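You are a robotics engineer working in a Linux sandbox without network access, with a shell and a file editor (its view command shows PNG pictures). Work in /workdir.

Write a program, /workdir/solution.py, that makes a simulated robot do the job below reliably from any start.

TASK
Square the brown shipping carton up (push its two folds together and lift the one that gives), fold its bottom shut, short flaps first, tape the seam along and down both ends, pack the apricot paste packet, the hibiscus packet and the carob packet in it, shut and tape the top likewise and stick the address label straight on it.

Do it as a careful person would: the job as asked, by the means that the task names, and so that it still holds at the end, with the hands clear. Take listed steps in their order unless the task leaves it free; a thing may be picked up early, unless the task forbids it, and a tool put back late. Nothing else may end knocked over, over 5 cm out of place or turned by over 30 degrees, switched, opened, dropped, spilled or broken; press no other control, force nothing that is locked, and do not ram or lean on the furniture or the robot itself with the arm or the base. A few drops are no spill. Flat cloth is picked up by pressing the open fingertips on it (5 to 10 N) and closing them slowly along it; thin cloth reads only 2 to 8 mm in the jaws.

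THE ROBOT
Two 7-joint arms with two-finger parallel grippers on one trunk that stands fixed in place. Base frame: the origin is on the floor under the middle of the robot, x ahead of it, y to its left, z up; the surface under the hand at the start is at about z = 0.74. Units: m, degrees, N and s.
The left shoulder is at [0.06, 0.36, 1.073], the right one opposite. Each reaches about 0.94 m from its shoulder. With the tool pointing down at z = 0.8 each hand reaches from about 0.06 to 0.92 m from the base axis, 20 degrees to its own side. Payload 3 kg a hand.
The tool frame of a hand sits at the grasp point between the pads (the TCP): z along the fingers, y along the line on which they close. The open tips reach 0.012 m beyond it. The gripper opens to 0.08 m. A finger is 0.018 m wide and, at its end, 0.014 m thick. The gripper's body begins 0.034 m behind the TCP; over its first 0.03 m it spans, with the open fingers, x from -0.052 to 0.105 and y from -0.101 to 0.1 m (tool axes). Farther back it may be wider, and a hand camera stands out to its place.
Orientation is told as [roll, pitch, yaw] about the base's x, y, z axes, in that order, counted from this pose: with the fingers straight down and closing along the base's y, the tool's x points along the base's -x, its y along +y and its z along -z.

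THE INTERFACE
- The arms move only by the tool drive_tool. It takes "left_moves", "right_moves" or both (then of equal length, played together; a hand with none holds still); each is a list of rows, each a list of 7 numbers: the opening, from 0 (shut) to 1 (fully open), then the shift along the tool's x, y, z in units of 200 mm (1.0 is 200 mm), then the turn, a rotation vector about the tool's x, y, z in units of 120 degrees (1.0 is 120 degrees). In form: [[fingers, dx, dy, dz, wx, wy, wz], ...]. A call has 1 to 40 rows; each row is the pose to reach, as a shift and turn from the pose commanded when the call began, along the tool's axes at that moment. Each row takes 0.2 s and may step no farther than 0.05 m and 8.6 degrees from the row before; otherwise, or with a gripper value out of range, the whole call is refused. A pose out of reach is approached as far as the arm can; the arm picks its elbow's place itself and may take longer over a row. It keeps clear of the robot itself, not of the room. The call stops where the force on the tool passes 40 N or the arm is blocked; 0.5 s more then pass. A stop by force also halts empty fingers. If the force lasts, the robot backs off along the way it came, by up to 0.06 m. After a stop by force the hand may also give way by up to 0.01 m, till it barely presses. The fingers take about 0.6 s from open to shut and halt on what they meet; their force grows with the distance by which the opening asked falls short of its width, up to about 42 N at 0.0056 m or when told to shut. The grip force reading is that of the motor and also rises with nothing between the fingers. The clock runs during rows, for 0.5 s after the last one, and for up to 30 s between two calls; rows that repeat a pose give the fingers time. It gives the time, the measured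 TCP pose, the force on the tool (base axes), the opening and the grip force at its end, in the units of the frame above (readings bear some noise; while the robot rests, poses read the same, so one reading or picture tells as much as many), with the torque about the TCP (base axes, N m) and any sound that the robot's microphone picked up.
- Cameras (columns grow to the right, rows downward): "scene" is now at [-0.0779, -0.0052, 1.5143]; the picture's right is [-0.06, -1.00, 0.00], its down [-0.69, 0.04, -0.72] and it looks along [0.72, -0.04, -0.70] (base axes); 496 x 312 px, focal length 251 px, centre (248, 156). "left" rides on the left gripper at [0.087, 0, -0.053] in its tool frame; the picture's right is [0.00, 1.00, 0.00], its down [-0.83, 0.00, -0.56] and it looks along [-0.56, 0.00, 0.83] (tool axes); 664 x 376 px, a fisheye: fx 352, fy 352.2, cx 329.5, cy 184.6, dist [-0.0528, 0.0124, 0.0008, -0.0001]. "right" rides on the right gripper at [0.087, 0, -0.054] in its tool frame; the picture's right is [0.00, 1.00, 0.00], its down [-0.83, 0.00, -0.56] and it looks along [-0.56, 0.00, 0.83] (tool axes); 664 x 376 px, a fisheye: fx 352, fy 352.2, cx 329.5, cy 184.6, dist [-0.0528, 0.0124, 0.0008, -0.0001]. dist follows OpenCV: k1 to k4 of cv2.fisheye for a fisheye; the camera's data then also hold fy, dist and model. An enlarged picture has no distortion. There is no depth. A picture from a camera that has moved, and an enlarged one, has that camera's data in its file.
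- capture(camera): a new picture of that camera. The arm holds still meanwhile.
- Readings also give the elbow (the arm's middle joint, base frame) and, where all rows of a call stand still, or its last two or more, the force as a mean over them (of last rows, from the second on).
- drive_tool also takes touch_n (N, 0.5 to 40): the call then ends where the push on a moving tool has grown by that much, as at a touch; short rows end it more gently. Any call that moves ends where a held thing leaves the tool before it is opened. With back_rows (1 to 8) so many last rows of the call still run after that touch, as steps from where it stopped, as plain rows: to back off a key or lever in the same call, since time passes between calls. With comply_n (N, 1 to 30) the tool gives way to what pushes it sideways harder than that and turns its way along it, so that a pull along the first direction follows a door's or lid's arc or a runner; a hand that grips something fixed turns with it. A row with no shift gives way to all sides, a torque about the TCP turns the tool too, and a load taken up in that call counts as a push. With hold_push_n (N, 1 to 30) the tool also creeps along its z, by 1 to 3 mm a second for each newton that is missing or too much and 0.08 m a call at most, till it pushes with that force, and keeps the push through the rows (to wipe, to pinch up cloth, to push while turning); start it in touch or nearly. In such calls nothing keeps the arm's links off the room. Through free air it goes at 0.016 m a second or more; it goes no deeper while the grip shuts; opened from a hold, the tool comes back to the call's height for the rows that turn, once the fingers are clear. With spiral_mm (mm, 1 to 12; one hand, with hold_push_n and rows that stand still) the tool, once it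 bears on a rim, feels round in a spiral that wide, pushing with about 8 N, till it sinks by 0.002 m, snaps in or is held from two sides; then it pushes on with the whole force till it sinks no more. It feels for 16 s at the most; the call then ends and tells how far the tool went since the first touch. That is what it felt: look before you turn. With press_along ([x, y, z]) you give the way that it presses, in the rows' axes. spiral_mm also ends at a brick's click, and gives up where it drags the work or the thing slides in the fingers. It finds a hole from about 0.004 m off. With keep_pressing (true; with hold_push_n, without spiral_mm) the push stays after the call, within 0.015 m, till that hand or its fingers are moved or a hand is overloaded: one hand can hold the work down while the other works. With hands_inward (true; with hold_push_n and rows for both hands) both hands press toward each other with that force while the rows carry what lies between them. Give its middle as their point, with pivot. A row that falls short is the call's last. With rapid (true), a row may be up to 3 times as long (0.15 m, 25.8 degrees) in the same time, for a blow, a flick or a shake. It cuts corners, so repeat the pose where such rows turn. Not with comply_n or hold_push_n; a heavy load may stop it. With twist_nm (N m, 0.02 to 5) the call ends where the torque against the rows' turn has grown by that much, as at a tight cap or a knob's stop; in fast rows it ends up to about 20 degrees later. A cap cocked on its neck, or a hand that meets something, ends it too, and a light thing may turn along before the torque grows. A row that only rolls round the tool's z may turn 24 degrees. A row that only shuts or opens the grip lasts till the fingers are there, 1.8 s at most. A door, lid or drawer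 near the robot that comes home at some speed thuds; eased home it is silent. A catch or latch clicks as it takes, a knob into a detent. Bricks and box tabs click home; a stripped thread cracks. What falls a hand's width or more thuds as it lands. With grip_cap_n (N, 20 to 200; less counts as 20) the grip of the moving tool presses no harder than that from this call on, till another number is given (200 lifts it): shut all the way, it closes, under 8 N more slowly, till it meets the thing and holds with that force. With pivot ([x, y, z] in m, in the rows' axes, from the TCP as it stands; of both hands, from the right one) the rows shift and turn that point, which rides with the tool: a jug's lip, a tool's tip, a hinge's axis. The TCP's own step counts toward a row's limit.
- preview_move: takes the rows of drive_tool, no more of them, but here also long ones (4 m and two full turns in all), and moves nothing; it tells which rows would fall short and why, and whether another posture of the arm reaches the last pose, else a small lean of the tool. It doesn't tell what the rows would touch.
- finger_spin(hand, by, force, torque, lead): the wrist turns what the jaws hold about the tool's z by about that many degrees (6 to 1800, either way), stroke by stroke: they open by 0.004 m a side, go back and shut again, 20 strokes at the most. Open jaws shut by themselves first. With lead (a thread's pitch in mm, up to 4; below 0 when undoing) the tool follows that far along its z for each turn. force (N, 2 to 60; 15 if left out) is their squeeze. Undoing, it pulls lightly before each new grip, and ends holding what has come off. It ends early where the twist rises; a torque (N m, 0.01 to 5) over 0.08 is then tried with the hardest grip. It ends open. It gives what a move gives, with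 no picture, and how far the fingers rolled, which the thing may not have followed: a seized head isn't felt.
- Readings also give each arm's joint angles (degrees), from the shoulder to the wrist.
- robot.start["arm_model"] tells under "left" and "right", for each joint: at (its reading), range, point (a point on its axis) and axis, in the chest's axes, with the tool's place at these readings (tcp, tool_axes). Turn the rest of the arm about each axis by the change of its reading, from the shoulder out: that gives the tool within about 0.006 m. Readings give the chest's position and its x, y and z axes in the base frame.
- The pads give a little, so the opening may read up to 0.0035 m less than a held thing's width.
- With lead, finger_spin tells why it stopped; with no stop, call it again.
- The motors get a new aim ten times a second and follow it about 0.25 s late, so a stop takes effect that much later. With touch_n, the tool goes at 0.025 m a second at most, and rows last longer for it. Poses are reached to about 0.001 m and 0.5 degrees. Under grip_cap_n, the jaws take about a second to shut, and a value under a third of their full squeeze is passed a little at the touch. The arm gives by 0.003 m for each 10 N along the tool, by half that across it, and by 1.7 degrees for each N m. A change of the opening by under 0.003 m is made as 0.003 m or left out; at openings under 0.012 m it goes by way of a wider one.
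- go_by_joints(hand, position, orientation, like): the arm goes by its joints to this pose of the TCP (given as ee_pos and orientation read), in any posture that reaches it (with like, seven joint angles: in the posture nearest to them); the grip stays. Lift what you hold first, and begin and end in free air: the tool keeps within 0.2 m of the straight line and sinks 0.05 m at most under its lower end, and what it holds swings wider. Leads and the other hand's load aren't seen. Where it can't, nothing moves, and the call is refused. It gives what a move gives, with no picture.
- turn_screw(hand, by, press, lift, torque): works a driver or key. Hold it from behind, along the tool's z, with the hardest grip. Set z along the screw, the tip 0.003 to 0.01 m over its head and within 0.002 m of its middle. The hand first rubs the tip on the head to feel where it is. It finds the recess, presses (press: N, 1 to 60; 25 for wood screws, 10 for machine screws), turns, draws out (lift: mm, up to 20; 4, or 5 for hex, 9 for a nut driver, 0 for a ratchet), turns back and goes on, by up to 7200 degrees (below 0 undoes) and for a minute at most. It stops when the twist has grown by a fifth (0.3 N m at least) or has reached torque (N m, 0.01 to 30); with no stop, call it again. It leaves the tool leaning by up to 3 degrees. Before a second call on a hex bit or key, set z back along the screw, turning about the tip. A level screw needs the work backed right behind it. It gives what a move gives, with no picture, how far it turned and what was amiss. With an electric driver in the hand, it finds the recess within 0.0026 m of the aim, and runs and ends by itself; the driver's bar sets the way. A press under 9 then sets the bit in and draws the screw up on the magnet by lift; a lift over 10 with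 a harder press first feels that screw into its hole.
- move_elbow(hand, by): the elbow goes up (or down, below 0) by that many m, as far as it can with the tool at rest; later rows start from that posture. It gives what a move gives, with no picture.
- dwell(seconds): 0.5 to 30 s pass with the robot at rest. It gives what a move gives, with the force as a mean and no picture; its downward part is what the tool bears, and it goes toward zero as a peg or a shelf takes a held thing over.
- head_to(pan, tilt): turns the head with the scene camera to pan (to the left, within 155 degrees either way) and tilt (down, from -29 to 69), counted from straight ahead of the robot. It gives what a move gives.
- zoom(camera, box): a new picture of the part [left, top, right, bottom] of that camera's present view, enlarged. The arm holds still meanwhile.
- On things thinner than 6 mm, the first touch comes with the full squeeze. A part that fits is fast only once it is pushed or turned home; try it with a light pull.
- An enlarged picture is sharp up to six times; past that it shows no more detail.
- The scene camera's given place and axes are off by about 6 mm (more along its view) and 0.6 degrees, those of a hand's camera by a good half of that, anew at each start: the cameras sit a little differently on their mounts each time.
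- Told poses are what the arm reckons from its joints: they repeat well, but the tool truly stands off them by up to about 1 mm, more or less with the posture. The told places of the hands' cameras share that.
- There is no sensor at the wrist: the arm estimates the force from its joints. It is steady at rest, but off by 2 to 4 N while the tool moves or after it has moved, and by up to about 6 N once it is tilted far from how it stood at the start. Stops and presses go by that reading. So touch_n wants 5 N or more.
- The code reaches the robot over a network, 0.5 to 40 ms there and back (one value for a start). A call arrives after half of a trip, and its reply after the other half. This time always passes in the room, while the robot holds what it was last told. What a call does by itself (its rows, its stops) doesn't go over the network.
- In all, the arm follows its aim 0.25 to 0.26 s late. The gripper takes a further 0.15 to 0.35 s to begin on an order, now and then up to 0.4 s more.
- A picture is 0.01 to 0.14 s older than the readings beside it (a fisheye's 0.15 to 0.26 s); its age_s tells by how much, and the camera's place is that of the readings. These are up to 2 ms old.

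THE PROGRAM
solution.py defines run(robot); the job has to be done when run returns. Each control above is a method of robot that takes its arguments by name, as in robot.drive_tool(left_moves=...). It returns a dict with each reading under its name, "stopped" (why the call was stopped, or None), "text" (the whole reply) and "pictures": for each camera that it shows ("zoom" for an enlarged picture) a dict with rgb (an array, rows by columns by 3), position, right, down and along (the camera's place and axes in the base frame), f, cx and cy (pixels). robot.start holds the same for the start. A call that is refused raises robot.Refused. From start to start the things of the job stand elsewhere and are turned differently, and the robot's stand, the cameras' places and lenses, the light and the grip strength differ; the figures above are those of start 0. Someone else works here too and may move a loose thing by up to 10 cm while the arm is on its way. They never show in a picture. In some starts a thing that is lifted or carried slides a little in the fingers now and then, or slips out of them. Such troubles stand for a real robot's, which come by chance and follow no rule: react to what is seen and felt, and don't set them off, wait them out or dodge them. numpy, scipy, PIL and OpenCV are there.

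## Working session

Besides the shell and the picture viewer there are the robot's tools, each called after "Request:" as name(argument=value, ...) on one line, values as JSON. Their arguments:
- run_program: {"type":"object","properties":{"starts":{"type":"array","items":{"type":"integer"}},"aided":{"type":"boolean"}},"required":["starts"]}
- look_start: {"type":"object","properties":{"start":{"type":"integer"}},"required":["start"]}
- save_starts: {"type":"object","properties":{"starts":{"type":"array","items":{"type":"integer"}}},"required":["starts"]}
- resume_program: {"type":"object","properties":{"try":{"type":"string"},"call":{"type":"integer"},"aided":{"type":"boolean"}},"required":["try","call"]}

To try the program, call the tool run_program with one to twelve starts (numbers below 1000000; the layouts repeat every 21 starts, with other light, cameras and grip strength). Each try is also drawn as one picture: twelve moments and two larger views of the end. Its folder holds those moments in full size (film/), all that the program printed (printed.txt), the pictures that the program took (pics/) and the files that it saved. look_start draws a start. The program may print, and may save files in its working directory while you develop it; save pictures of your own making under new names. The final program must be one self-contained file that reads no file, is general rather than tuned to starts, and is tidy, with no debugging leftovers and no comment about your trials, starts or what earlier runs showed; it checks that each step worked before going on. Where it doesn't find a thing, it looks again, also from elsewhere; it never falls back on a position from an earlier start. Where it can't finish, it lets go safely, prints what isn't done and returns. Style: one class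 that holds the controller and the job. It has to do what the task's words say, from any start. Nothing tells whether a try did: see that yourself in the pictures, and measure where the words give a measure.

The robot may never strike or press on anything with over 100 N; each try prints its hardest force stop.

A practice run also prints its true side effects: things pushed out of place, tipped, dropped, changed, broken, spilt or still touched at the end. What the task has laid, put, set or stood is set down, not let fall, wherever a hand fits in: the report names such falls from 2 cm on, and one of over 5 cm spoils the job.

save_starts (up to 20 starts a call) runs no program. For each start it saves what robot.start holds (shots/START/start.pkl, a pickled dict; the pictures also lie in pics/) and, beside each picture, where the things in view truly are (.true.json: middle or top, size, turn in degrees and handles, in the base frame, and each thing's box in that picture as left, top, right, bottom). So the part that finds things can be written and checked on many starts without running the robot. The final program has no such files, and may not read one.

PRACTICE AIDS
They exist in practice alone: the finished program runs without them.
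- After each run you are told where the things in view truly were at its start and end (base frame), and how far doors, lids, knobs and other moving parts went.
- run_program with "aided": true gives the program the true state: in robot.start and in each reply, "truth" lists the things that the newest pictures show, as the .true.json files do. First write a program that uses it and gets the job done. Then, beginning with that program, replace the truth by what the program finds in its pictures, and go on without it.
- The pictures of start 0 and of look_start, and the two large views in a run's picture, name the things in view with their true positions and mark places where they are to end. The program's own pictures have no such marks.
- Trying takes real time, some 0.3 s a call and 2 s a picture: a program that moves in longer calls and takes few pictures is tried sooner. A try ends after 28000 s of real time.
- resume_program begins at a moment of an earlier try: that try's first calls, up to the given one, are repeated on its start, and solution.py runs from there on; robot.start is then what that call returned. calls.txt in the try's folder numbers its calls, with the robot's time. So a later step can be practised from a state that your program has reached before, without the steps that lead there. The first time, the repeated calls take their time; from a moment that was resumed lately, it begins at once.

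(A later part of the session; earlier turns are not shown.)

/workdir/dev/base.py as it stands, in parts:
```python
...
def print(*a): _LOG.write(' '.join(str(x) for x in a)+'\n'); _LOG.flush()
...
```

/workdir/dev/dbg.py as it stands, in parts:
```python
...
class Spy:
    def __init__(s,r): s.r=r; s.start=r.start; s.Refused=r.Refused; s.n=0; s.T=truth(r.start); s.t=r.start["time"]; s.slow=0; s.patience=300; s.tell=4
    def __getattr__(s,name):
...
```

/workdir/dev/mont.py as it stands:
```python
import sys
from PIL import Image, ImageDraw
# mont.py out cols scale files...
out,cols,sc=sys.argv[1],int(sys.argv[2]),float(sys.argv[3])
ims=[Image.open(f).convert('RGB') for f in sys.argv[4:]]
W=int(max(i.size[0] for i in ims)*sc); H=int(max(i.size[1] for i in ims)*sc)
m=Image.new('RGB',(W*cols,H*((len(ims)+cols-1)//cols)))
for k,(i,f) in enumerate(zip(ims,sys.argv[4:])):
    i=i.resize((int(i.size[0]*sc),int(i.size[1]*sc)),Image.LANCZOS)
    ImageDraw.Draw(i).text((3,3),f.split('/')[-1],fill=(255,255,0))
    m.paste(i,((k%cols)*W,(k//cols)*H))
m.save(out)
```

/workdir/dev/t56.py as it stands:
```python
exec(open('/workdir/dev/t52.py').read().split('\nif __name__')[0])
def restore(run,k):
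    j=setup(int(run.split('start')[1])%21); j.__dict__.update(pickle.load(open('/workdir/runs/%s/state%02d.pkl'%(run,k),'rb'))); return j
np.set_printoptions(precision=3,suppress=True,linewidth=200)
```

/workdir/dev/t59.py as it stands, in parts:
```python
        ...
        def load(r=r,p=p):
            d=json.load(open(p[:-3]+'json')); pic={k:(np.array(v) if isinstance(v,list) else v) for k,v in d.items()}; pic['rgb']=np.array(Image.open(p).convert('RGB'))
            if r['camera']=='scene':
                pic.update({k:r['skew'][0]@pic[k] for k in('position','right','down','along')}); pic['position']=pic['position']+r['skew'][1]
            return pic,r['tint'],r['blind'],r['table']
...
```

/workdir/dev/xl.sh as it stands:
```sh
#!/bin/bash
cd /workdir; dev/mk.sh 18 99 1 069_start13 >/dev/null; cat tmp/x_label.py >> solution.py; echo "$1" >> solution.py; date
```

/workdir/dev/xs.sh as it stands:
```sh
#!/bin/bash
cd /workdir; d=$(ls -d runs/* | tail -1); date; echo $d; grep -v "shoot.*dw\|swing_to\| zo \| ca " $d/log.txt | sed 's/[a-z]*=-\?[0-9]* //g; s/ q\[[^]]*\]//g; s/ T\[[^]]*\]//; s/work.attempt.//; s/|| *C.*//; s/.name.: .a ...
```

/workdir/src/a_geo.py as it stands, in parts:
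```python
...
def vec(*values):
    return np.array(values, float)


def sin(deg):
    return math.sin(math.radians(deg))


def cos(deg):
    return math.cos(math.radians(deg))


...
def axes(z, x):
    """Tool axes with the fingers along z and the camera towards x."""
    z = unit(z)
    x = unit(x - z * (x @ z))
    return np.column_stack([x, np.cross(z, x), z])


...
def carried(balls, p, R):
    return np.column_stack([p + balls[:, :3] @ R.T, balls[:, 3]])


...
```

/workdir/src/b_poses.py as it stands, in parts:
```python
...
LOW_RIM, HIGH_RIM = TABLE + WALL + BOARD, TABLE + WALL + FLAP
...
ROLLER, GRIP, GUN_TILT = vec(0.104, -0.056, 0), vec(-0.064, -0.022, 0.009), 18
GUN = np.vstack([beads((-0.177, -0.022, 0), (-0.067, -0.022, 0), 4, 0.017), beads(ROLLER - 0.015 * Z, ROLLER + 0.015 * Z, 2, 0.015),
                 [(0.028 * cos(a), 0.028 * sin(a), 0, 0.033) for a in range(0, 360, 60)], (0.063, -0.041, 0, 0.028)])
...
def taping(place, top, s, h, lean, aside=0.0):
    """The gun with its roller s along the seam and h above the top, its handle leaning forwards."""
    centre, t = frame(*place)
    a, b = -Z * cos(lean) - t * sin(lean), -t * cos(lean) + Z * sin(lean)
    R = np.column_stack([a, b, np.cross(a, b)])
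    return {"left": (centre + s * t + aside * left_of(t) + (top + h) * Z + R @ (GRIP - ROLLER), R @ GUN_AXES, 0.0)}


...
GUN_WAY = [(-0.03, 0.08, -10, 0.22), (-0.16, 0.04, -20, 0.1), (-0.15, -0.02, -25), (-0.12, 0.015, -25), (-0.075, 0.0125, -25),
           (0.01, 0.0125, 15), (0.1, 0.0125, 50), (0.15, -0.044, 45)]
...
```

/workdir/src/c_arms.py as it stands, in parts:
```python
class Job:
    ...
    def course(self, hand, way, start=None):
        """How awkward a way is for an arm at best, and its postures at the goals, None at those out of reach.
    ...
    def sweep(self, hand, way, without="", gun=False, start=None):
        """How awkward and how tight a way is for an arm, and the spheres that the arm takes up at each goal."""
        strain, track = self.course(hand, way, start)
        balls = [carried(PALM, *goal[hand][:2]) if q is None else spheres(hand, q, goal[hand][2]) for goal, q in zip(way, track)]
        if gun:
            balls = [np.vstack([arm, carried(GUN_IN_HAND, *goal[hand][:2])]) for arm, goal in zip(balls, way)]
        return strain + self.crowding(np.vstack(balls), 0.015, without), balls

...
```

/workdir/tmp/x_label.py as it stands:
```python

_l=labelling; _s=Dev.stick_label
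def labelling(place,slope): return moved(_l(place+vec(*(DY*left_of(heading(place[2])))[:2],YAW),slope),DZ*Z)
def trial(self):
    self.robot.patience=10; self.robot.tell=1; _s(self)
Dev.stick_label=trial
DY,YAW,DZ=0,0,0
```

Request:
resume_program(try="069_start13", call=486, aided=true)

```text
start 13: the program ran to its end; ended at 1000 s after 10 calls; force stops 0; side effects: none; picture: runs/080_start13/film.png
truly, at the start (base frame, m): brown shipping carton middle [0.745, -0.015, 0.742], turned -90.0 degrees; apricot paste packet middle [0.729, 0.381, 0.759], turned -22.0 degrees; brown shipping carton inside top [0.7, -0.015, 0.813], turned -90.0 degrees; hibiscus packet middle [0.697, 0.302, 0.764], turned -22.0 degrees; carob packet middle [0.665, 0.223, 0.762], turned -22.0 degrees; address label middle [0.689, -0.36, 0.815], turned -90.0 degrees; brown shipping carton back bottom flap middle [0.659, -0.155, 0.751], turned to 0.0 degrees (shut 90.0, open 0.0); label feeder middle [0.715, -0.36, 0.777], turned -90.0 degrees; packet tray middle [0.697, 0.302, 0.746], turned -112.0 degrees; brown shipping carton back wall middle [0.745, -0.155, 0.751], turned to 178.0 degrees (shut 90.0, open 0.0); brown shipping carton front bottom flap middle [0.659, -0.015, 0.742], turned to 0.0 degrees (shut 90.0, open 0.0); brown shipping carton left bottom flap middle [0.663, 0.02, 0.748], turned to 0.0 degrees (shut 90.0, open 0.0); brown shipping carton back top flap middle [0.831, -0.155, 0.751], turned to 0.0 degrees (shut 90.0, open 0.0); brown shipping carton left wall middle [0.745, 0.02, 0.748], turned to 2.0 degrees (shut 90.0, open 0.0)
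truly, at the end (base frame, m): brown shipping carton middle [0.716, -0.076, 0.792], turned -156.0 degrees; address label middle [0.689, -0.026, 0.845], turned -66.0 degrees; brown shipping carton right top flap middle [0.62, -0.041, 0.839], turned to 90.0 degrees (shut 90.0, open 0.0); brown shipping carton front top flap middle [0.701, -0.044, 0.843], turned to 90.3 degrees (shut 90.0, open 0.0); brown shipping carton right wall middle [0.588, -0.056, 0.792], turned to 88.8 degrees (shut 90.0, open 0.0); brown shipping carton back top flap middle [0.669, 0.021, 0.843], turned to 90.2 degrees (shut 90.0, open 0.0); brown shipping carton right bottom flap middle [0.62, -0.041, 0.745], turned to 89.7 degrees (shut 90.0, open 0.0); brown shipping carton back wall middle [0.654, 0.053, 0.792], turned to 91.2 degrees (shut 90.0, open 0.0); brown shipping carton left top flap middle [0.75, 0.017, 0.839], turned to 90.0 degrees (shut 90.0, open 0.0); brown shipping carton back bottom flap middle [0.669, 0.021, 0.742], turned to 90.0 degrees (shut 90.0, open 0.0); label feeder middle [0.715, -0.36, 0.777], turned -90.0 degrees; packet tray middle [0.697, 0.302, 0.746], turned -112.0 degrees
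truly, parts that move: brown shipping carton back bottom flap turns from 90 (shut) to 0 (open) degrees: 0 at the start, 0 to 90 on the way, 90 at the end; brown shipping carton back wall turns from 90 (shut) to 0 (open) degrees: 178 at the start, 91.2 to 178 on the way, 91.2 at the end; brown shipping carton front bottom flap turns from 90 (shut) to 0 (open) degrees: 0 at the start, 0 to 0 on the way, 0 at the end; brown shipping carton left bottom flap turns from 90 (shut) to 0 (open) degrees: 0 at the start, 0 to 0 on the way, 0 at the end; brown shipping carton back top flap turns from 90 (shut) to 0 (open) degrees: 0 at the start, 0 to 90.3 on the way, 90.2 at the end; brown shipping carton left wall turns from 90 (shut) to 0 (open) degrees: 2 at the start, 2 to 2 on the way, 2 at the end; brown shipping carton right top flap turns from 90 (shut) to 0 (open) degrees: 90 at the start, 90 to 90 on the way, 90 at the end; brown shipping carton front top flap turns from 90 (shut) to 0 (open) degrees: 90.3 at the start, 90.3 to 90.3 on the way, 90.3 at the end
```

```bash
cd /workdir; dev/xs.sh 11 | grep "REAL\|SLOW\|LABEL\|FAIL\|UTC"
```

```text
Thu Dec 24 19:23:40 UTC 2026
   NOTE SLOW 496 102 s for 2.4
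```

```bash
cd /workdir; sed -i 's/patience=10/patience=900/' tmp/x_label.py; dev/xl.sh "DY=0.004;DZ=0.0015;YAW=1"
```

```text
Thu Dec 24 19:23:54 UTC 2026
```

Request:
resume_program(try="069_start13", call=486, aided=true)

```text
start 13: the program ran to its end; ended at 1014 s after 18 calls; force stops 0; side effects: none; picture: runs/081_start13/film.png
truly, at the start (base frame, m): brown shipping carton middle [0.745, -0.015, 0.742], turned -90.0 degrees; apricot paste packet middle [0.729, 0.381, 0.759], turned -22.0 degrees; brown shipping carton inside top [0.7, -0.015, 0.813], turned -90.0 degrees; hibiscus packet middle [0.697, 0.302, 0.764], turned -22.0 degrees; carob packet middle [0.665, 0.223, 0.762], turned -22.0 degrees; address label middle [0.689, -0.36, 0.815], turned -90.0 degrees; brown shipping carton back bottom flap middle [0.659, -0.155, 0.751], turned to 0.0 degrees (shut 90.0, open 0.0); label feeder middle [0.715, -0.36, 0.777], turned -90.0 degrees; packet tray middle [0.697, 0.302, 0.746], turned -112.0 degrees; brown shipping carton back wall middle [0.745, -0.155, 0.751], turned to 178.0 degrees (shut 90.0, open 0.0); brown shipping carton front bottom flap middle [0.659, -0.015, 0.742], turned to 0.0 degrees (shut 90.0, open 0.0); brown shipping carton left bottom flap middle [0.663, 0.02, 0.748], turned to 0.0 degrees (shut 90.0, open 0.0); brown shipping carton back top flap middle [0.831, -0.155, 0.751], turned to 0.0 degrees (shut 90.0, open 0.0); brown shipping carton left wall middle [0.745, 0.02, 0.748], turned to 2.0 degrees (shut 90.0, open 0.0)
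truly, at the end (base frame, m): brown shipping carton middle [0.721, -0.076, 0.792], turned -156.0 degrees; address label middle [0.696, -0.025, 0.845], turned -66.0 degrees; label feeder middle [0.715, -0.36, 0.777], turned -90.0 degrees
truly, parts that move: brown shipping carton back bottom flap turns from 90 (shut) to 0 (open) degrees: 0 at the start, 0 to 0 on the way, 0 at the end; brown shipping carton back wall turns from 90 (shut) to 0 (open) degrees: 178 at the start, 91.2 to 178 on the way, 91.2 at the end; brown shipping carton front bottom flap turns from 90 (shut) to 0 (open) degrees: 0 at the start, 0 to 0 on the way, 0 at the end; brown shipping carton left bottom flap turns from 90 (shut) to 0 (open) degrees: 0 at the start, 0 to 0 on the way, 0 at the end; brown shipping carton back top flap turns from 90 (shut) to 0 (open) degrees: 0 at the start, 0 to 90.3 on the way, 90.2 at the end; brown shipping carton left wall turns from 90 (shut) to 0 (open) degrees: 2 at the start, 2 to 2 on the way, 2 at the end; brown shipping carton right top flap turns from 90 (shut) to 0 (open) degrees: 90 at the start, 90 to 90 on the way, 90 at the end; brown shipping carton front top flap turns from 90 (shut) to 0 (open) degrees: 90.3 at the start, 90.3 to 90.3 on the way, 90.3 at the end
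The carton is packed, taped and labelled.
```

```bash
cd /workdir; dev/xs.sh 16
```

```text
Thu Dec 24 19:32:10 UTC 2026
runs/081_start13
#488 t983 trial.stick_label.approach dr | R[465 -468 1123] F[-0 -0 1] o0.4 
#492 t991 trial.stick_label.approach dr | R[669 -38 967] F[-2 -1 1] o0.4 
#493 t992 trial.stick_label dr | R[669 -38 924] F[-2 0 1] o0.4 
#494 t997 trial.stick_label dr | R[654 -45 870] F[-0 -1 2] o0.4 
#495 t998 trial.stick_label dr | R[654 -45 871] F[-1 -1 1] o12.3 
   NOTE SLOW 496 173 s for 2.5
#496 t1001 trial.stick_label.withdraw dr REAL173 | R[624 -57 879] F[-1 -0 0] o12.3 
   NOTE SLOW 497 131 s for 1.5
#497 t1002 trial.stick_label dr REAL131 | R[664 -44 886] F[-1 0 0] o12.3 
   NOTE SLOW 498 82 s for 2.3
#498 t1004 trial.stick_label dr REAL82 | R[670 -41 873] F[-2 -1 0] o12.3 
#499 t1006 trial.stick_label dr | R[705 -26 873] F[-2 -0 -0] o12.3 
#500 t1008 trial.stick_label dr | R[740 -11 873] F[-1 -0 1] o12.3 
#501 t1010 trial.stick_label.park.rise dr | R[739 -11 1070] F[-1 -0 -0] o12.3 
   LABEL stuck_label_model 0.71 off [1.7 6.8 -0.6] true off [2.5 6.7 1.0]
DONE t=1014
```

```bash
cd /workdir; sed -i 's/s.patience=300/s.patience=2500/' dev/dbg.py; cat dev/t57.py; cat dev/t51.py | head -40; grep -a "PLAN dock" runs/06[6-9]*/log.txt | cut -c1-150; grep -n "def strains" -A14 src/a_geo.py; grep -n "^LIMITS\|^LOW\|^HIGH\|RANGE" src/a_geo.py
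```

```text
exec(open('/workdir/dev/t56.py').read())
exec(open('/workdir/dev/t54.py').read().split('\nif __name__')[0].split('\n',1)[1])
def show(j,place):
    for top in(HIGH_RIM,LOW_RIM):
        way=[taping(place,top,*p) for p in GUN_WAY]; c,tr=j.course('left',way); cost,left=j.sweep('left',way,gun=True)
        o=' top %.2f left %.1f/%.1f q0%s q6max %.0f'%(top,c,cost,np.round(tr[0]).astype(int) if tr[0] is not None else None,max(q[5] for q in tr if q is not None))
        for opts,l in((AHEAD_OF_GUN,left[:5]),(BEHIND_GUN,left[6:])):
            cs,op=j.steadier(place,top,opts,l); g=steadying(place,top,*op); st,r=j.sweep('right',[moved(g,0.12*Z-0.1*heading(place[2]+90)),moved(g,0.06*Z),g])
            gg,i,k=gap2(np.vstack(l),np.vstack(r)); o+=' | %.1f(%.1f) %s gap %.0f %s-%s'%(cs,st,op[1:3],gg,name(i%len(l[0])) if i%len(l[0])<32 else 'gun',name(k%32))
        print(o,flush=True)
if __name__=='__main__':
  for s in map(int,sys.argv[2:]):
    j=setup(s); t0=time.time(); j.bench=j.best_place(j.bench_cost,(90,105,75,120)); t1=time.time(); j.dock=j.best_place(j.dock_cost,(25,10,40)); f=lambda p,c:'(%.3f %.3f %.0f)'%tuple(p)+'+'.join('%.0f'%x for x in c(p))
    print(s,'B',f(j.bench,j.bench_cost),'D',f(j.dock,j.dock_cost),'%.0fs %.0fs'%(t1-t0,time.time()-t1),flush=True); show(j,j.dock)
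exec(open('/workdir/dev/t50.py').read().split('\nif __name__')[0])
ims=[]
for s in map(int,sys.argv[2:]):
    j=setup(s); t0=time.time(); j.bench=j.best_place(j.bench_cost,(90,105,75,120)); j.berth=j.best_place(j.berth_cost,(90,105,75,120)); j.dock=j.best_place(j.dock_cost,(25,10,40)); sq=j.best_place(j.squaring_cost,range(-120,-44,15)); f=lambda p,c:'(%.3f %.3f %.0f)'%tuple(p)+'+'.join('%.0f'%x for x in c(p))
    t1=time.time(); r=j.route(j.places['carton'],sq); t2=time.time()
    print(s,'flat',f(j.places['carton'],j.squaring_cost),'->',f(sq,j.squaring_cost),j.folder(sq)[1],'B',f(j.bench,j.bench_cost),'P',f(j.berth,j.berth_cost),'D',f(j.dock,j.dock_cost),'route %.1f'%max(j.crowding(outline(p,(HALF_FLAT,HALF_TUBE)),0.005) for p in r),'%.0fs %.0fs'%(t1-t0,t2-t1),flush=True)
    im,rect,arrow=canvas(j,340)
    for p in r: rect(p,(HALF_FLAT,HALF_TUBE),(200,220,230))
    rect(sq,(HALF_FLAT,HALF_TUBE),(0,100,160)); arrow(sq,(0,100,160))
    for p,c in((j.bench,(200,0,0)),(j.berth,(200,0,200)),(j.dock,(0,160,0))): rect(p,(.108,.073),c); arrow(p,c)
    cv2.putText(im,str(s),(5,20),0,0.6,(0,0,0),2); cv2.imwrite('/workdir/tmp/plan%02d.png'%s,im)
runs/066_start1/log.txt:   PLAN dock_cost [558 353 -1] [2.7 1.4 0.9 0.9 0.3 0.2]
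runs/066_start16/log.txt:   PLAN dock_cost [572 351 1] [3.3 2.1 1.0 1.6 0.2 0.2]
runs/066_start2/log.txt:   PLAN dock_cost [684 12 24] [0.3 0.2 0.3 0.3 0.3 1.2]
runs/066_start4/log.txt:   PLAN dock_cost [605 315 6] [2.6 2.5 2.4 2.8 0.1 0.3]
runs/066_start5/log.txt:   PLAN dock_cost [710 3 28] [2.7 1.4 0.6 0.5 0.6 0.6]
runs/066_start9/log.txt:   PLAN dock_cost [688 29 25] [0.0 0.2 0.3 0.2 0.3 0.8]
runs/067_start1/log.txt:   PLAN dock_cost [596 312 7] [4.2 3.8 0.9 4.2 0.5 0.2 0.4]
runs/067_start2/log.txt:   PLAN dock_cost [692 -3 25] [0.1 0.7 0.1 0.5 0.0 0.4 0.9]
runs/067_start3/log.txt:   PLAN dock_cost [690 -1 25] [0.0 0.8 0.1 0.6 0.0 0.3 0.4]
runs/067_start4/log.txt:   PLAN dock_cost [561 355 10] [3.5 4.2 1.2 5.2 0.8 0.2 1.0]
runs/067_start6/log.txt:   PLAN dock_cost [672 -37 22] [0.1 0.7 0.1 0.5 0.1 0.3 1.5]
runs/067_start9/log.txt:   PLAN dock_cost [690 -8 25] [0.0 0.7 0.1 0.5 0.1 0.4 0.3]
runs/069_start10/log.txt:   PLAN dock_cost [683 -29 24] [0.3 0.7 0.1 0.7 0.1 0.4 0.9]
runs/069_start11/log.txt:   PLAN dock_cost [682 -21 24] [0.1 0.7 0.1 0.5 0.1 0.3 0.4]
runs/069_start12/log.txt:   PLAN dock_cost [690 -7 25] [0.0 0.7 0.1 0.5 0.1 0.4 0.2]
runs/069_start13/log.txt:   PLAN dock_cost [688 -11 24] [0.0 0.7 0.1 0.5 0.1 0.3 0.4]
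runs/069_start14/log.txt:   PLAN dock_cost [691 -5 25] [0.0 0.7 0.1 0.5 0.0 0.4 0.3]
runs/069_start8/log.txt:   PLAN dock_cost [693 -1 25] [0.0 0.7 0.1 0.5 0.0 0.4 0.9]
142:def strains(q, tilt):
143-    """How awkward postures are: elbow swung out, joints near their ends, arm stretched, wrist straight or folded right back."""
144-    room = np.minimum(q - JOINT_LOW, JOINT_HIGH - q)
145-    return ((tilt / 45) ** 2 + np.clip(1 - room / vec(20, 20, 20, 25, 20, 20, 25), 0, 1) ** 2 @ vec(2, 2, 2, 7, 2, 2, 2)
146-            + np.clip(1 - q[:, 5] / 25, 0, 2) ** 2 + (np.maximum(q[:, 5] - 135, 0) / 8) ** 2 + (q[:, 0] / 150) ** 2 + (q[:, 2] / 90) ** 2)
147-
148-
149-def spheres(hand, q, jaws):
150-    """The arm and its hand at the given joint angles, as rows of x, y, z, radius."""
151-    upper, lower, bow, elbow, wrist = links(q)
152-    inner = -bow[:, 1]
153-    arm = np.vstack([beads(SHOULDER["left"], elbow, 4, 0.07), beads(elbow - 0.06 * upper[:, 1], elbow + 0.06 * upper[:, 1], 2, 0.057),
154-                     beads(elbow, wrist - 0.24 * lower[:, 2], 3, 0.06), beads(wrist, wrist + 0.08 * inner, 2, 0.052),
155-                     beads(wrist - 0.18 * lower[:, 2] + 0.05 * inner, wrist - 0.05 * lower[:, 2] + 0.09 * inner, 3, 0.037)])
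156-    return np.vstack([arm * (*MIRROR[hand], 1), carried(np.vstack([PALM, fingers(jaws)]), *forward(hand, q))])
```

```bash
cd /workdir; grep -n "JOINT_LOW" src/a_geo.py | head -3; cat > dev/t67.py <<'E'
exec(open('/workdir/dev/t56.py').read())
import sys
j=restore('069_start13',7)
for place in (vec(0.69,-0.005,25),vec(0.675,-0.113,35),vec(0.69,-0.005,10)):
  for top in (HIGH_RIM,):
    way=[taping(place,top,*p) for p in GUN_WAY]; c,tr=j.course('left',way); cost,left=j.sweep('left',way,gun=True)
    print(place,top,'%.1f %.1f'%(c,cost))
    for p,q in zip(GUN_WAY,tr): print('   ',p,None if q is None else np.round(q).astype(int))
E
python3 dev/t67.py x; grep -a "run_tape" runs/069_start13/log.txt | sed 's/.*run_tape//; s/F\[[^]]*\] T\[[^]]*\]//; s/||.*//' | sed -n '1p;4p;8p;14p;20p;30p;34p;38p;40p' | cut -c1-120
```

```text
16:JOINT_LOW = np.array([-164.0, -99, -164, 30, -164, -33, -209])
110:    q7 = np.radians(np.tile(np.arange(JOINT_LOW[6] + 2, JOINT_HIGH[6], 3.0), 2))
134:        ok = ((q > JOINT_LOW) & (q < JOINT_HIGH)).all(1)
[ 0.69  -0.005 25.   ] 0.911 61.6 61.6
    (-0.03, 0.08, -10, 0.22) [  6 -26   7 149  98  49  51]
    (-0.16, 0.04, -20, 0.1) [  5 -24  40 148 141  32  24]
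    (-0.15, -0.02, -25) [ 36   4  12 131 164  29 -15]
    (-0.12, 0.015, -25) [ 57   2 -11 128 155  26  -6]
    (-0.075, 0.0125, -25) [ 46   5  -4 126 147  28   0]
    (0.01, 0.0125, 15) [ 14  20   9 104  96  44  75]
    (0.1, 0.0125, 50) [ 156  -89  -90   57  -16   48 -207]
    (0.15, -0.044, 45) None
[ 0.675 -0.113 35.   ] 0.911 5.4 5.4
    (-0.03, 0.08, -10, 0.22) [ 49 -19  -7 138 143  13  21]
    (-0.16, 0.04, -20, 0.1) [142  37 -87 122 163  17  33]
    (-0.15, -0.02, -25) [121  59 -73 102 164  18  45]
    (-0.12, 0.015, -25) [119  53 -73 103 158  18  45]
    (-0.075, 0.0125, -25) [115  52 -73 105 156  23  45]
    (0.01, 0.0125, 15) [ 87  45 -69 101 131  52  90]
    (0.1, 0.0125, 50) [ 25  46 -13  71 104  56 117]
    (0.15, -0.044, 45) [ 27  56 -22  63 110  60 114]
[ 0.69  -0.005 10.   ] 0.911 68.8 68.8
    (-0.03, 0.08, -10, 0.22) [ 41 -15 -39 136  75  61  51]
    (-0.16, 0.04, -20, 0.1) [ 42 -25 -10 154 108  40  27]
    (-0.15, -0.02, -25) [ 22  -4  18 143 131  42   6]
    (-0.12, 0.015, -25) [  0  -7  38 140 124  43  15]
    (-0.075, 0.0125, -25) [-53  -6  86 135 120  47  18]
    (0.01, 0.0125, 15) [-23  35  52  97  62  44  84]
    (0.1, 0.0125, 50) None
    (0.15, -0.044, 45) None
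 dr | L[454 -96 1042]  o21.8 q[9 7 32 139 146 63 -9] 
 dr | L[463 -92 1024]  o21.8 q[9 10 31 139 145 64 -11] 
.press_wall.roll dr | L[483 -85 1024]  o22.0 q[8 12 30 136 142 64 -8] 
.let_go.withdraw dr | R[746 7 949]  o66.3 q[17 40 9 88 55 36 86] 
.press_top.roll dr | L[803 38 1092]  o22.0 q[-1 38 21 86 108 54 82] 
.steady dr | R[645 -30 925]  o80.0 q[26 30 5 98 -3 52 10] 
.press_wall.roll dr | L[920 83 1040]  o21.8 q[4 68 14 43 94 55 114] 
.roll dr | L[912 81 1008]  o22.4 q[3 68 16 47 95 55 109] 
 dr | L[881 68 1032]  o22.4 q[0 57 19 63 99 55 89] 
```

```bash
cd /workdir; cat > dev/t67.py <<'E'
exec(open('/workdir/dev/t56.py').read())
import sys
j=restore('069_start13',7)
GUN_AXES = axes(X * sin(GUN_TILT) - Z * cos(GUN_TILT), X)
GUN_IN_HAND = carried(GUN, -GRIP @ GUN_AXES, GUN_AXES.T)
for place in (vec(0.69,-0.005,25),vec(0.69,-0.03,35),vec(0.69,-0.005,10)):
  for top in (HIGH_RIM,):
    way=[taping(place,top,*p) for p in GUN_WAY]; c,tr=j.course('left',way); cost,left=j.sweep('left',way,gun=True)
    print(place,top,'%.1f %.1f'%(c,cost))
    for p,q in zip(GUN_WAY,tr): print('   ',p,None if q is None else np.round(q).astype(int))
E
python3 dev/t67.py x; grep -n "^PALM" -B2 -A6 src/a_geo.py; grep -n "def axes" -A6 src/a_geo.py; grep -n "^JOINT_HIGH" src/a_geo.py
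```

```text
[ 0.69  -0.005 25.   ] 0.911 60.9 60.9
    (-0.03, 0.08, -10, 0.22) [   6  -26    7  149   98   49 -129]
    (-0.16, 0.04, -20, 0.1) [   5  -24   40  148  141   32 -156]
    (-0.15, -0.02, -25) [  36    4   12  131  164   29 -195]
    (-0.12, 0.015, -25) [  57    2  -11  128  155   26 -186]
    (-0.075, 0.0125, -25) [  46    5   -4  126  147   28 -180]
    (0.01, 0.0125, 15) [  14   20    9  104   96   44 -105]
    (0.1, 0.0125, 50) [ -3  59  22  53  67  61 -54]
    (0.15, -0.044, 45) None
[ 0.69 -0.03 35.  ] 0.911 9.2 9.2
    (-0.03, 0.08, -10, 0.22) [  10  -29   19  150  119   31 -132]
    (-0.16, 0.04, -20, 0.1) [ -27  -39   78  136  155   26 -141]
    (-0.15, -0.02, -25) [-48 -99  90 124 157  43 -90]
    (-0.12, 0.015, -25) [-52 -97  86 124 154  48 -90]
    (-0.075, 0.0125, -25) [-57 -97  86 124 156  53 -93]
    (0.01, 0.0125, 15) [-89 -79  86 112 151  82 -72]
    (0.1, 0.0125, 50) [ -9  48  29  73  75  46 -63]
    (0.15, -0.044, 45) [ -8  57  28  63  70  47 -66]
[ 0.69  -0.005 10.   ] 0.911 68.8 68.8
    (-0.03, 0.08, -10, 0.22) [  41  -15  -39  136   75   61 -129]
    (-0.16, 0.04, -20, 0.1) [  42  -25  -10  154  108   40 -153]
    (-0.15, -0.02, -25) [  22   -4   18  143  131   42 -174]
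    (-0.12, 0.015, -25) [   0   -7   38  140  124   43 -165]
    (-0.075, 0.0125, -25) [ -53   -6   86  135  120   47 -162]
    (0.01, 0.0125, 15) [-23  35  52  97  62  44 -96]
    (0.1, 0.0125, 50) None
    (0.15, -0.044, 45) None
80-
81-
82:PALM = np.vstack([beads((0, -0.077, -0.06), (0, 0.077, -0.06), 5, 0.03), beads((0, 0, -0.11), (0, 0, -0.25), 4, 0.05),
83-                  beads((0.04, 0, -0.07), (0.087, 0, -0.055), 2, 0.022), (-0.04, 0, -0.057, 0.02)])
84-
85-
86-def fingers(jaws):
87-    return np.array([(0, side * (0.04 * jaws + y), z, radius) for side in (-1, 1)
88-                     for y, z, radius in ((0.007, 0.002, 0.011), (0.013, -0.014, 0.013), (0.019, -0.03, 0.016))])
60:def axes(z, x):
61-    """Tool axes with the fingers along z and the camera towards x."""
62-    z = unit(z)
63-    x = unit(x - z * (x @ z))
64-    return np.column_stack([x, np.cross(z, x), z])
65-
66-
17:JOINT_HIGH = np.array([164.0, 99, 164, 174, 164, 179, 119])
```

```bash
cd /workdir/runs/070_start12; ls pics | tail -30 | tr '\n' ' '; python3 ../../dev/mont.py /workdir/tmp/m.png 3 0.9 $(ls pics/*.png | tail -6)
```

```text
018_right.json 018_right.png 024_right.json 024_right.png 029_zoom.json 029_zoom.png 030_zoom.json 030_zoom.png 032_left.json 032_left.png 034_right.json 034_right.png 035_zoom.json 035_zoom.png 043_left.json 043_left.png 051_left.json 051_left.png 062_left.json 062_left.png 063_zoom.json 063_zoom.png 086_left.json 086_left.png 094_left.json 094_left.png 103_left.json 103_left.png 104_zoom.json 104_zoom.png 
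```

View /workdir/tmp/m.png

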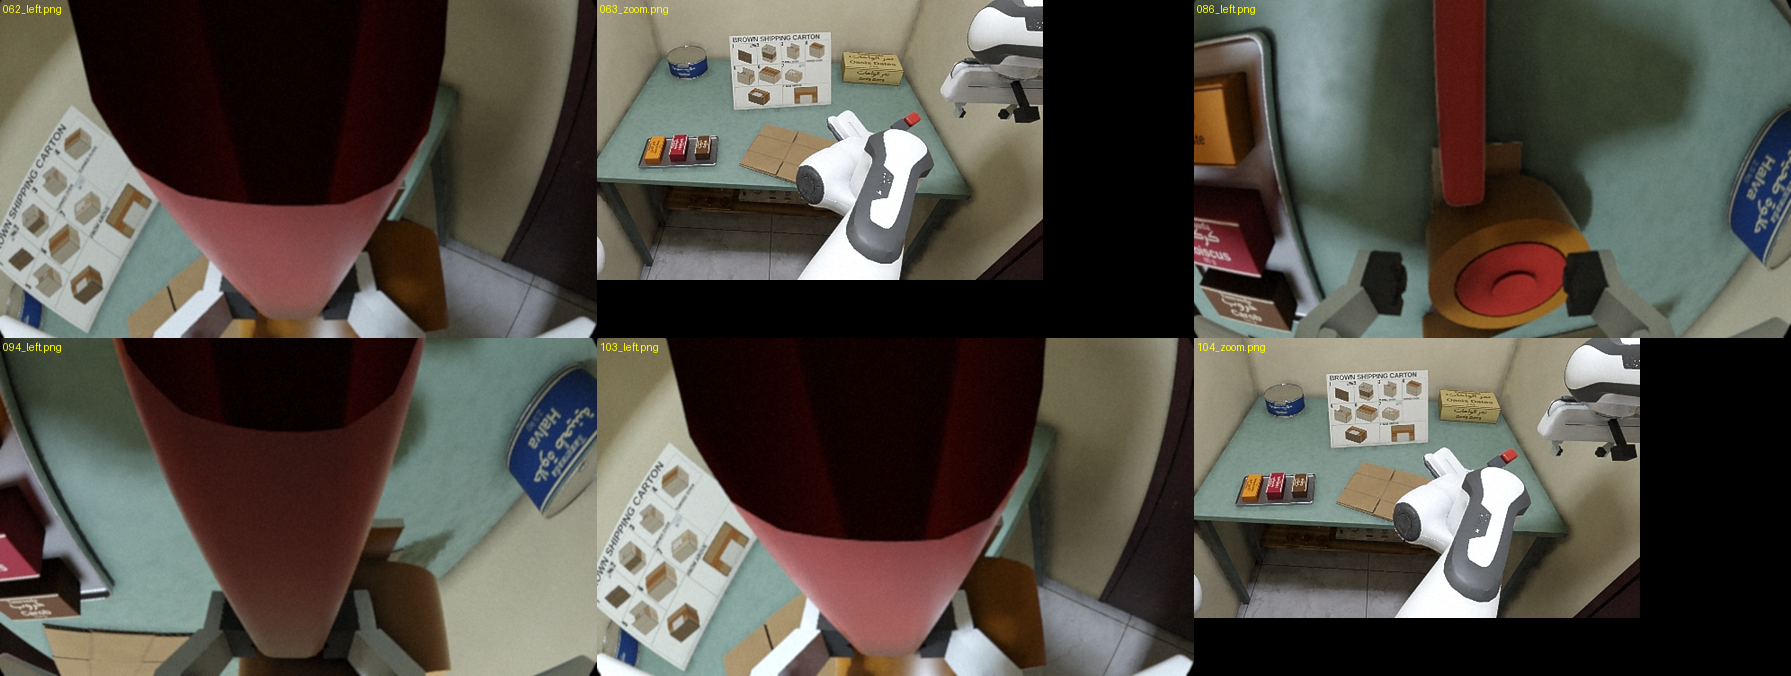

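```bash
cd /workdir; for r in runs/06[6-9]*; do grep -a "HELD red" $r/log.txt | grep -a "take dr\|run_tape dr" | sed 's/.*\(take\|run_tape\) dr.*HELD red t/\1/' | awk -v r=$(basename $r) 'NR<=3{s=s" "$0} END{if(NR)print r,s}'; done; diff old/src_068/b_poses.py src/b_poses.py | grep "^<" | cut -c1-200; sed -n '/^def gun_model/,/^def label_model/p' src/a_see.py; cat dev/t64.py
```

```text
066_start1  take[-38 17 3]g26 take[-38 17 4]g23 run_tape[-38 17 4]g23
066_start16  take[-42 17 4]g26 take[-42 17 4]g26 run_tape[-45 18 4]g26
066_start2  take[-33 17 4]g26 take[-34 17 3]g27
066_start4  take[-40 17 3]g25 take[-40 17 3]g25 run_tape[-41 17 6]g25
066_start5  take[-38 17 5]g37 take[-38 17 5]g37 run_tape[-38 18 5]g37
066_start9  take[-35 17 4]g42 take[-35 17 4]g42 take[-36 17 8]g42
067_start1  take[-39 17 4]g26 take[-38 17 9]g26 run_tape[-38 18 9]g25
067_start2  take[-32 17 5]g27 take[-32 17 4]g27 run_tape[-32 18 4]g27
067_start3  take[-43 18 2]g31 take[-43 17 1]g31 run_tape[-42 18 1]g31
067_start4  take[-39 17 3]g25 take[-39 17 3]g25 run_tape[-39 17 2]g25
067_start6  take[-41 17 2]g35 take[-41 17 2]g35 run_tape[-41 17 2]g35
067_start9  take[-34 17 4]g42 take[-34 17 4]g42 run_tape[-33 17 5]g42
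068_start10  take[-43 17 4]g33 take[-43 17 4]g32 take[-44 18 -2]g32
068_start16  take[-43 17 3]g26 take[-43 18 3]g26 take[-44 17 -2]g26
069_start10  take[-45 16 9]g33 take[-45 18 7]g33 run_tape[-45 18 7]g34
069_start11  take[-38 18 3]g43 take[-38 18 3]g43 run_tape[-38 17 3]g43
069_start12  take[-44 16 9]g22 take[-44 18 8]g22 run_tape[-42 18 16]g22
069_start13  take[-43 18 4]g26 take[-42 18 3]g26 run_tape[-44 17 3]g26
069_start14  take[-45 17 4]g22 take[-43 17 14]g22 run_tape[-39 17 25]g23
< # Goals of the hands: dicts from a hand to (position, axes, opening).
< ROLLER, GRIP, GUN_TILT = vec(0.104, -0.056, 0), vec(-0.074, -0.022, 0.007), 5
< GUN_AXES = axes(-Z * cos(GUN_TILT) - X * sin(GUN_TILT), -X)
<     """The jaws round the handle, close to the roll. In lifting they roll the gun towards its edge, so that it does not droop."""
<     centre, a = frame(*place)
<     R = turn(Z, place[2])
<     return [[{"left": (centre + (TABLE + 0.029 + lift) * Z + R @ GRIP, turn(a, roll) @ R @ GUN_AXES, 0.0)} for lift, roll in zip((0, 0.09), rolls)]
<             for rolls in ((0, -30), (0, 35), (10, 40), (20, 45))]
<     return [[{"left": (centre + (TABLE + TRAY + height - 0.006 + lift) * Z, turn(along, roll) @ leaning(way * along, 20), 0.0)} for lift in (0, 0.05)]
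<             for roll in (0, 6, -6) for way in (1, -1)]
<     return [[goal, moved(goal, 0.02 * d + 0.13 * Z)]]
def gun_model(x, y, yaw):
    """x, y: the middle of the roll; yaw: from the handle to the head."""
    return [("red", block(x, y, yaw, (-0.126, -0.022, 0.029), (0.064, 0.011, 0.015))),
            ("orange", disc(x, y, 0.053, 0.005, 0.053)), ("red", disc(x, y, 0.036, 0.056, 0.058))]


def label_model(x, y, yaw):
exec(open('/workdir/dev/t50.py').read().split('\nif __name__')[0])
for s in range(21):
    j=setup(s); g=j.places['tape gun']
    print(s,'table',np.round(j.table,2),'gun',np.round(g,2),'rel yaw %.0f'%wrap(g[2]-j.table[2]),' '.join('%.1f'%j.sweep('left',j.entry(w),'tape gun')[0] for w in gun_grasps(g)))
```

```bash
cd /workdir; for r in 069_start12 069_start14 067_start1 069_start13; do echo $r; grep -a "HELD red" runs/$r/log.txt | head -12 | grep -v " dw " | sed 's/ F\[[^]]*\] T\[[^]]*\]//; s/work.attempt.tape.//; s/||.*HELD red t//; s/ t[0-9]* / /' | cut -c1-120; done; python3 - <<'E'
import pickle,glob
for r in ('069_start12','069_start14'):
    for f in sorted(glob.glob('runs/%s/shot*.pkl'%r)):
        d=pickle.load(open(f,'rb'))
        if 'tape' in d['where'] and 'red tape gun' in d['T']: print(r,d['n'],d['T']['red tape gun'])
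E
```

```text
069_start12
#128 take dr | L[870 436 778] o27.0 q[-21 68 26 64 -48 38 -56] [-44 16 9]g22
#129 take dr | L[869 436 866] o21.9 q[-13 53 5 80 -75 10 -16] [-44 18 8]g22
#130 rise dr | L[869 436 1200] o21.9 q[-26 30 28 78 -41 36 -56] [-44 18 8]g22
#131 swing_to go | L[771 349 1164] o21.9 q[-22 16 25 92 -2 52 -33] [-43 17 13]g22
#132 swing_to go | L[656 254 1164] o21.9 q[-24 2 26 108 35 65 -5] [-42 17 15]g22
#133 swing_to go | L[566 177 1164] o21.9 q[-22 -11 24 129 75 71 19] [-42 17 16]g22
#134 swing_to go | L[519 161 1164] o21.9 q[-13 -20 16 150 115 78 36] [-41 17 15]g23
#135 steady.approach dr | R[474 -433 1123] o79.9 q[-6 -24 -4 136 -2 69 -9] [-42 18 16]g22
#136 steady.approach.swing_to go | R[662 -274 1118] o79.9 q[4 3 -2 112 28 57 42] [-42 18 16]g22
#137 steady.approach.swing_to go | R[782 -83 1054] o79.9 q[22 30 -7 88 57 45 93] [-42 17 16]g22
#138 steady.approach dr | R[783 -83 1009] o79.9 q[21 34 -6 89 60 43 89] [-42 17 15]g22
#139 steady dr | R[742 10 990] o79.9 q[28 34 -2 91 62 34 92] [-42 17 16]g22
069_start14
#121 take dr | L[862 443 776] o23.8 q[-18 70 23 56 -34 49 -76] [-45 17 4]g22
#122 take dr | L[862 443 865] o22.0 q[-16 52 8 84 -53 6 -46] [-43 17 14]g22
#123 rise dr | L[863 444 1199] o22.0 q[-29 30 32 77 -30 39 -74] [-41 17 21]g22
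#124 swing_to go | L[732 314 1163] o22.0 q[-21 13 23 95 16 60 -35] [-39 18 25]g22
#125 swing_to go | L[598 205 1164] o22.0 q[-13 -5 14 120 61 70 6] [-39 17 25]g22
#126 swing_to go | L[522 170 1164] o22.0 q[-5 -17 6 148 110 78 36] [-38 17 25]g22
#127 steady.approach dr | R[474 -433 1123] o80.0 q[-6 -24 -4 136 -2 68 -9] [-39 17 25]g22
#128 steady.approach.swing_to go | R[658 -268 1116] o80.0 q[-1 2 5 114 25 54 44] [-39 17 25]g22
#129 steady.approach.swing_to go | R[774 -85 1054] o80.0 q[13 28 4 92 51 40 97] [-39 17 25]g22
#130 steady.approach dr | R[775 -85 1010] o80.0 q[12 31 6 93 54 36 92] [-39 17 26]g22
#131 steady dr | R[739 8 989] o80.0 q[21 33 7 94 57 27 95] [-39 17 25]g22
#132 steady dr | R[740 9 934] o66.1 q[17 40 10 90 57 34 82] [-39 17 26]g22
067_start1
#190 take dr | L[466 799 777] o22.9 q[-8 44 -35 118 51 22 -128] [-39 17 4]g26
#191 take dr | L[467 799 866] o22.0 q[-4 32 -36 119 132 8 -207] [-38 17 9]g26
#192 rise dr | L[467 799 1200] o22.0 q[63 28 -116 125 46 33 -126] [-39 17 10]g26
#193 swing_to go | L[484 655 1164] o22.0 q[1 -5 -49 113 38 84 -21] [-38 17 10]g26
#194 swing_to go | L[465 518 1164] o22.0 q[-30 6 -20 122 68 125 35] [-37 18 10]g26
#195 steady.approach dr | R[404 -119 1123] o80.0 q[30 -24 4 136 2 68 -12] [-37 17 10]g26
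#196 steady.approach.swing_to go | R[586 56 1113] o80.0 q[30 9 10 109 -20 39 -82] [-37 18 10]g26
#197 steady.approach.swing_to go | R[666 220 1055] o80.0 q[22 42 24 82 -46 11 -150] [-37 18 10]g26
#198 steady.approach dr | R[665 222 1009] o80.0 q[26 45 19 82 -49 6 -145] [-37 18 10]g26
#199 steady dr | R[647 319 989] o80.0 q[36 60 19 60 -47 16 -146] [-37 18 10]g26
#200 steady dr | R[648 319 935] o65.7 q[29 69 31 57 -46 12 -166] [-38 18 10]g25
#201 steady dr | R[648 318 931] o66.0 q[30 69 31 57 -46 11 -166] [-38 18 10]g26
069_start13
#131 take dr | L[878 383 777] o22.7 q[-10 73 19 48 -29 52 -77] [-43 18 4]g26
#132 take dr | L[879 383 866] o21.8 q[-8 53 5 81 -47 8 -48] [-42 18 3]g26
#133 rise dr | L[878 383 1200] o21.8 q[-19 31 25 73 -28 40 -72] [-43 18 3]g26
#134 swing_to go | L[741 282 1164] o21.8 q[-16 15 20 92 17 60 -34] [-43 17 3]g26
#135 swing_to go | L[604 191 1164] o21.8 q[-17 -4 20 119 63 70 5] [-43 17 2]g26
#136 swing_to go | L[528 168 1164] o21.8 q[-8 -16 10 147 110 79 36] [-43 16 3]g26
#137 steady.approach dr | R[466 -468 1123] o80.0 q[-14 -24 -1 136 -0 68 -15] [-43 17 2]g26
#138 steady.approach.swing_to go | R[664 -298 1117] o80.0 q[-3 2 4 113 26 54 40] [-43 17 3]g26
#139 steady.approach.swing_to go | R[780 -87 1054] o80.0 q[15 29 2 90 52 41 96] [-43 17 3]g26
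#140 steady.approach dr | R[780 -88 1010] o80.0 q[14 32 4 91 56 37 92] [-43 17 3]g26
#141 steady dr | R[745 7 990] o80.0 q[21 34 6 92 56 28 96] [-43 17 3]g26
#142 steady dr | R[746 7 934] o66.2 q[17 41 9 88 56 35 84] [-43 17 3]g26
069_start12 120 {'name': 'red tape gun', 'centre': [0.895, 0.397, 0.769], 'size': [0.307, 0.125, 0.058], 'yaw': -80.0, 'tilt': 0, 'foot_top_z': [0.74, 0.798], 'handles': [[0.861, 0.486, 0.769]]}
069_start12 126 {'name': 'red tape gun', 'centre': [0.895, 0.397, 0.769], 'size': [0.307, 0.125, 0.058], 'yaw': -80.0, 'tilt': 0, 'foot_top_z': [0.74, 0.798], 'handles': [[0.861, 0.486, 0.769]]}
069_start12 144 {'name': 'red tape gun', 'centre': [0.517, 0.139, 1.121], 'size': [0.307, 0.125, 0.058], 'yaw': -20.0, 'tilt': 99, 'foot_top_z': [0.957, 1.286], 'handles': [[0.512, 0.153, 1.215]]}
069_start12 147 {'name': 'red tape gun', 'centre': [0.465, -0.123, 0.999], 'size': [0.307, 0.125, 0.058], 'yaw': 2.0, 'tilt': 98, 'foot_top_z': [0.831, 1.167], 'handles': [[0.439, -0.119, 1.09]]}
069_start12 176 {'name': 'red tape gun', 'centre': [0.895, 0.395, 0.769], 'size': [0.307, 0.125, 0.058], 'yaw': -78.0, 'tilt': 0, 'foot_top_z': [0.74, 0.798], 'handles': [[0.859, 0.483, 0.769]]}
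069_start12 182 {'name': 'red tape gun', 'centre': [0.895, 0.395, 0.769], 'size': [0.307, 0.125, 0.058], 'yaw': -78.0, 'tilt': 0, 'foot_top_z': [0.74, 0.798], 'handles': [[0.859, 0.483, 0.769]]}
069_start12 199 {'name': 'red tape gun', 'centre': [0.547, 0.112, 1.13], 'size': [0.307, 0.125, 0.058], 'yaw': -55.0, 'tilt': 118, 'foot_top_z': [0.973, 1.287], 'handles': [[0.537, 0.155, 1.214]]}
069_start12 202 {'name': 'red tape gun', 'centre': [0.469, -0.144, 1.006], 'size': [0.307, 0.125, 0.058], 'yaw': -34.0, 'tilt': 115, 'foot_top_z': [0.845, 1.168], 'handles': [[0.438, -0.108, 1.089]]}
069_start12 224 {'name': 'red tape gun', 'centre': [0.892, 0.398, 0.769], 'size': [0.307, 0.125, 0.058], 'yaw': -77.0, 'tilt': 0, 'foot_top_z': [0.74, 0.798], 'handles': [[0.855, 0.485, 0.769]]}
069_start12 230 {'name': 'red tape gun', 'centre': [0.892, 0.398, 0.769], 'size': [0.307, 0.125, 0.058], 'yaw': -77.0, 'tilt': 0, 'foot_top_z': [0.74, 0.798], 'handles': [[0.855, 0.485, 0.769]]}
069_start12 247 {'name': 'red tape gun', 'centre': [0.579, 0.091, 1.124], 'size': [0.307, 0.125, 0.058], 'yaw': -51.0, 'tilt': 108, 'foot_top_z': [0.96, 1.287], 'handles': [[0.575, 0.12, 1.214]]}
069_start12 250 {'name': 'red tape gun', 'centre': [0.477, -0.156, 1.001], 'size': [0.307, 0.125, 0.058], 'yaw': -26.0, 'tilt': 106, 'foot_top_z': [0.834, 1.168], 'handles': [[0.451, -0.132, 1.089]]}
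069_start14 113 {'name': 'red tape gun', 'centre': [0.881, 0.397, 0.769], 'size': [0.307, 0.125, 0.058], 'yaw': -89.0, 'tilt': 0, 'foot_top_z': [0.74, 0.798], 'handles': [[0.862, 0.491, 0.769]]}
069_start14 119 {'name': 'red tape gun', 'centre': [0.881, 0.397, 0.769], 'size': [0.307, 0.125, 0.058], 'yaw': -89.0, 'tilt': 0, 'foot_top_z': [0.74, 0.798], 'handles': [[0.862, 0.491, 0.769]]}
069_start14 136 {'name': 'red tape gun', 'centre': [0.522, 0.139, 1.125], 'size': [0.307, 0.125, 0.058], 'yaw': -51.0, 'tilt': 117, 'foot_top_z': [0.967, 1.283], 'handles': [[0.509, 0.181, 1.21]]}
069_start14 139 {'name': 'red tape gun', 'centre': [0.457, -0.121, 1.003], 'size': [0.307, 0.125, 0.058], 'yaw': -31.0, 'tilt': 115, 'foot_top_z': [0.841, 1.165], 'handles': [[0.425, -0.086, 1.085]]}
069_start14 177 {'name': 'red tape gun', 'centre': [0.88, 0.399, 0.769], 'size': [0.307, 0.125, 0.058], 'yaw': -86.0, 'tilt': 0, 'foot_top_z': [0.74, 0.798], 'handles': [[0.857, 0.491, 0.769]]}
069_start14 183 {'name': 'red tape gun', 'centre': [0.88, 0.399, 0.769], 'size': [0.307, 0.125, 0.058], 'yaw': -86.0, 'tilt': 0, 'foot_top_z': [0.74, 0.798], 'handles': [[0.857, 0.491, 0.769]]}
069_start14 200 {'name': 'red tape gun', 'centre': [0.624, 0.152, 1.124], 'size': [0.307, 0.125, 0.058], 'yaw': -76.0, 'tilt': 119, 'foot_top_z': [0.968, 1.281], 'handles': [[0.63, 0.198, 1.207]]}
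069_start14 203 {'name': 'red tape gun', 'centre': [0.459, -0.06, 1.003], 'size': [0.307, 0.125, 0.058], 'yaw': -57.0, 'tilt': 117, 'foot_top_z': [0.843, 1.163], 'handles': [[0.444, -0.012, 1.084]]}
069_start14 240 {'name': 'red tape gun', 'centre': [0.885, 0.395, 0.769], 'size': [0.307, 0.125, 0.058], 'yaw': -85.0, 'tilt': 0, 'foot_top_z': [0.74, 0.798], 'handles': [[0.86, 0.486, 0.769]]}
069_start14 246 {'name': 'red tape gun', 'centre': [0.885, 0.395, 0.769], 'size': [0.307, 0.125, 0.058], 'yaw': -85.0, 'tilt': 0, 'foot_top_z': [0.74, 0.798], 'handles': [[0.86, 0.486, 0.769]]}
069_start14 263 {'name': 'red tape gun', 'centre': [0.645, 0.123, 1.123], 'size': [0.307, 0.125, 0.058], 'yaw': -80.0, 'tilt': 117, 'foot_top_z': [0.965, 1.281], 'handles': [[0.654, 0.166, 1.208]]}
069_start14 266 {'name': 'red tape gun', 'centre': [0.462, -0.072, 1.0], 'size': [0.307, 0.125, 0.058], 'yaw': -60.0, 'tilt': 115, 'foot_top_z': [0.838, 1.162], 'handles': [[0.45, -0.026, 1.083]]}
```

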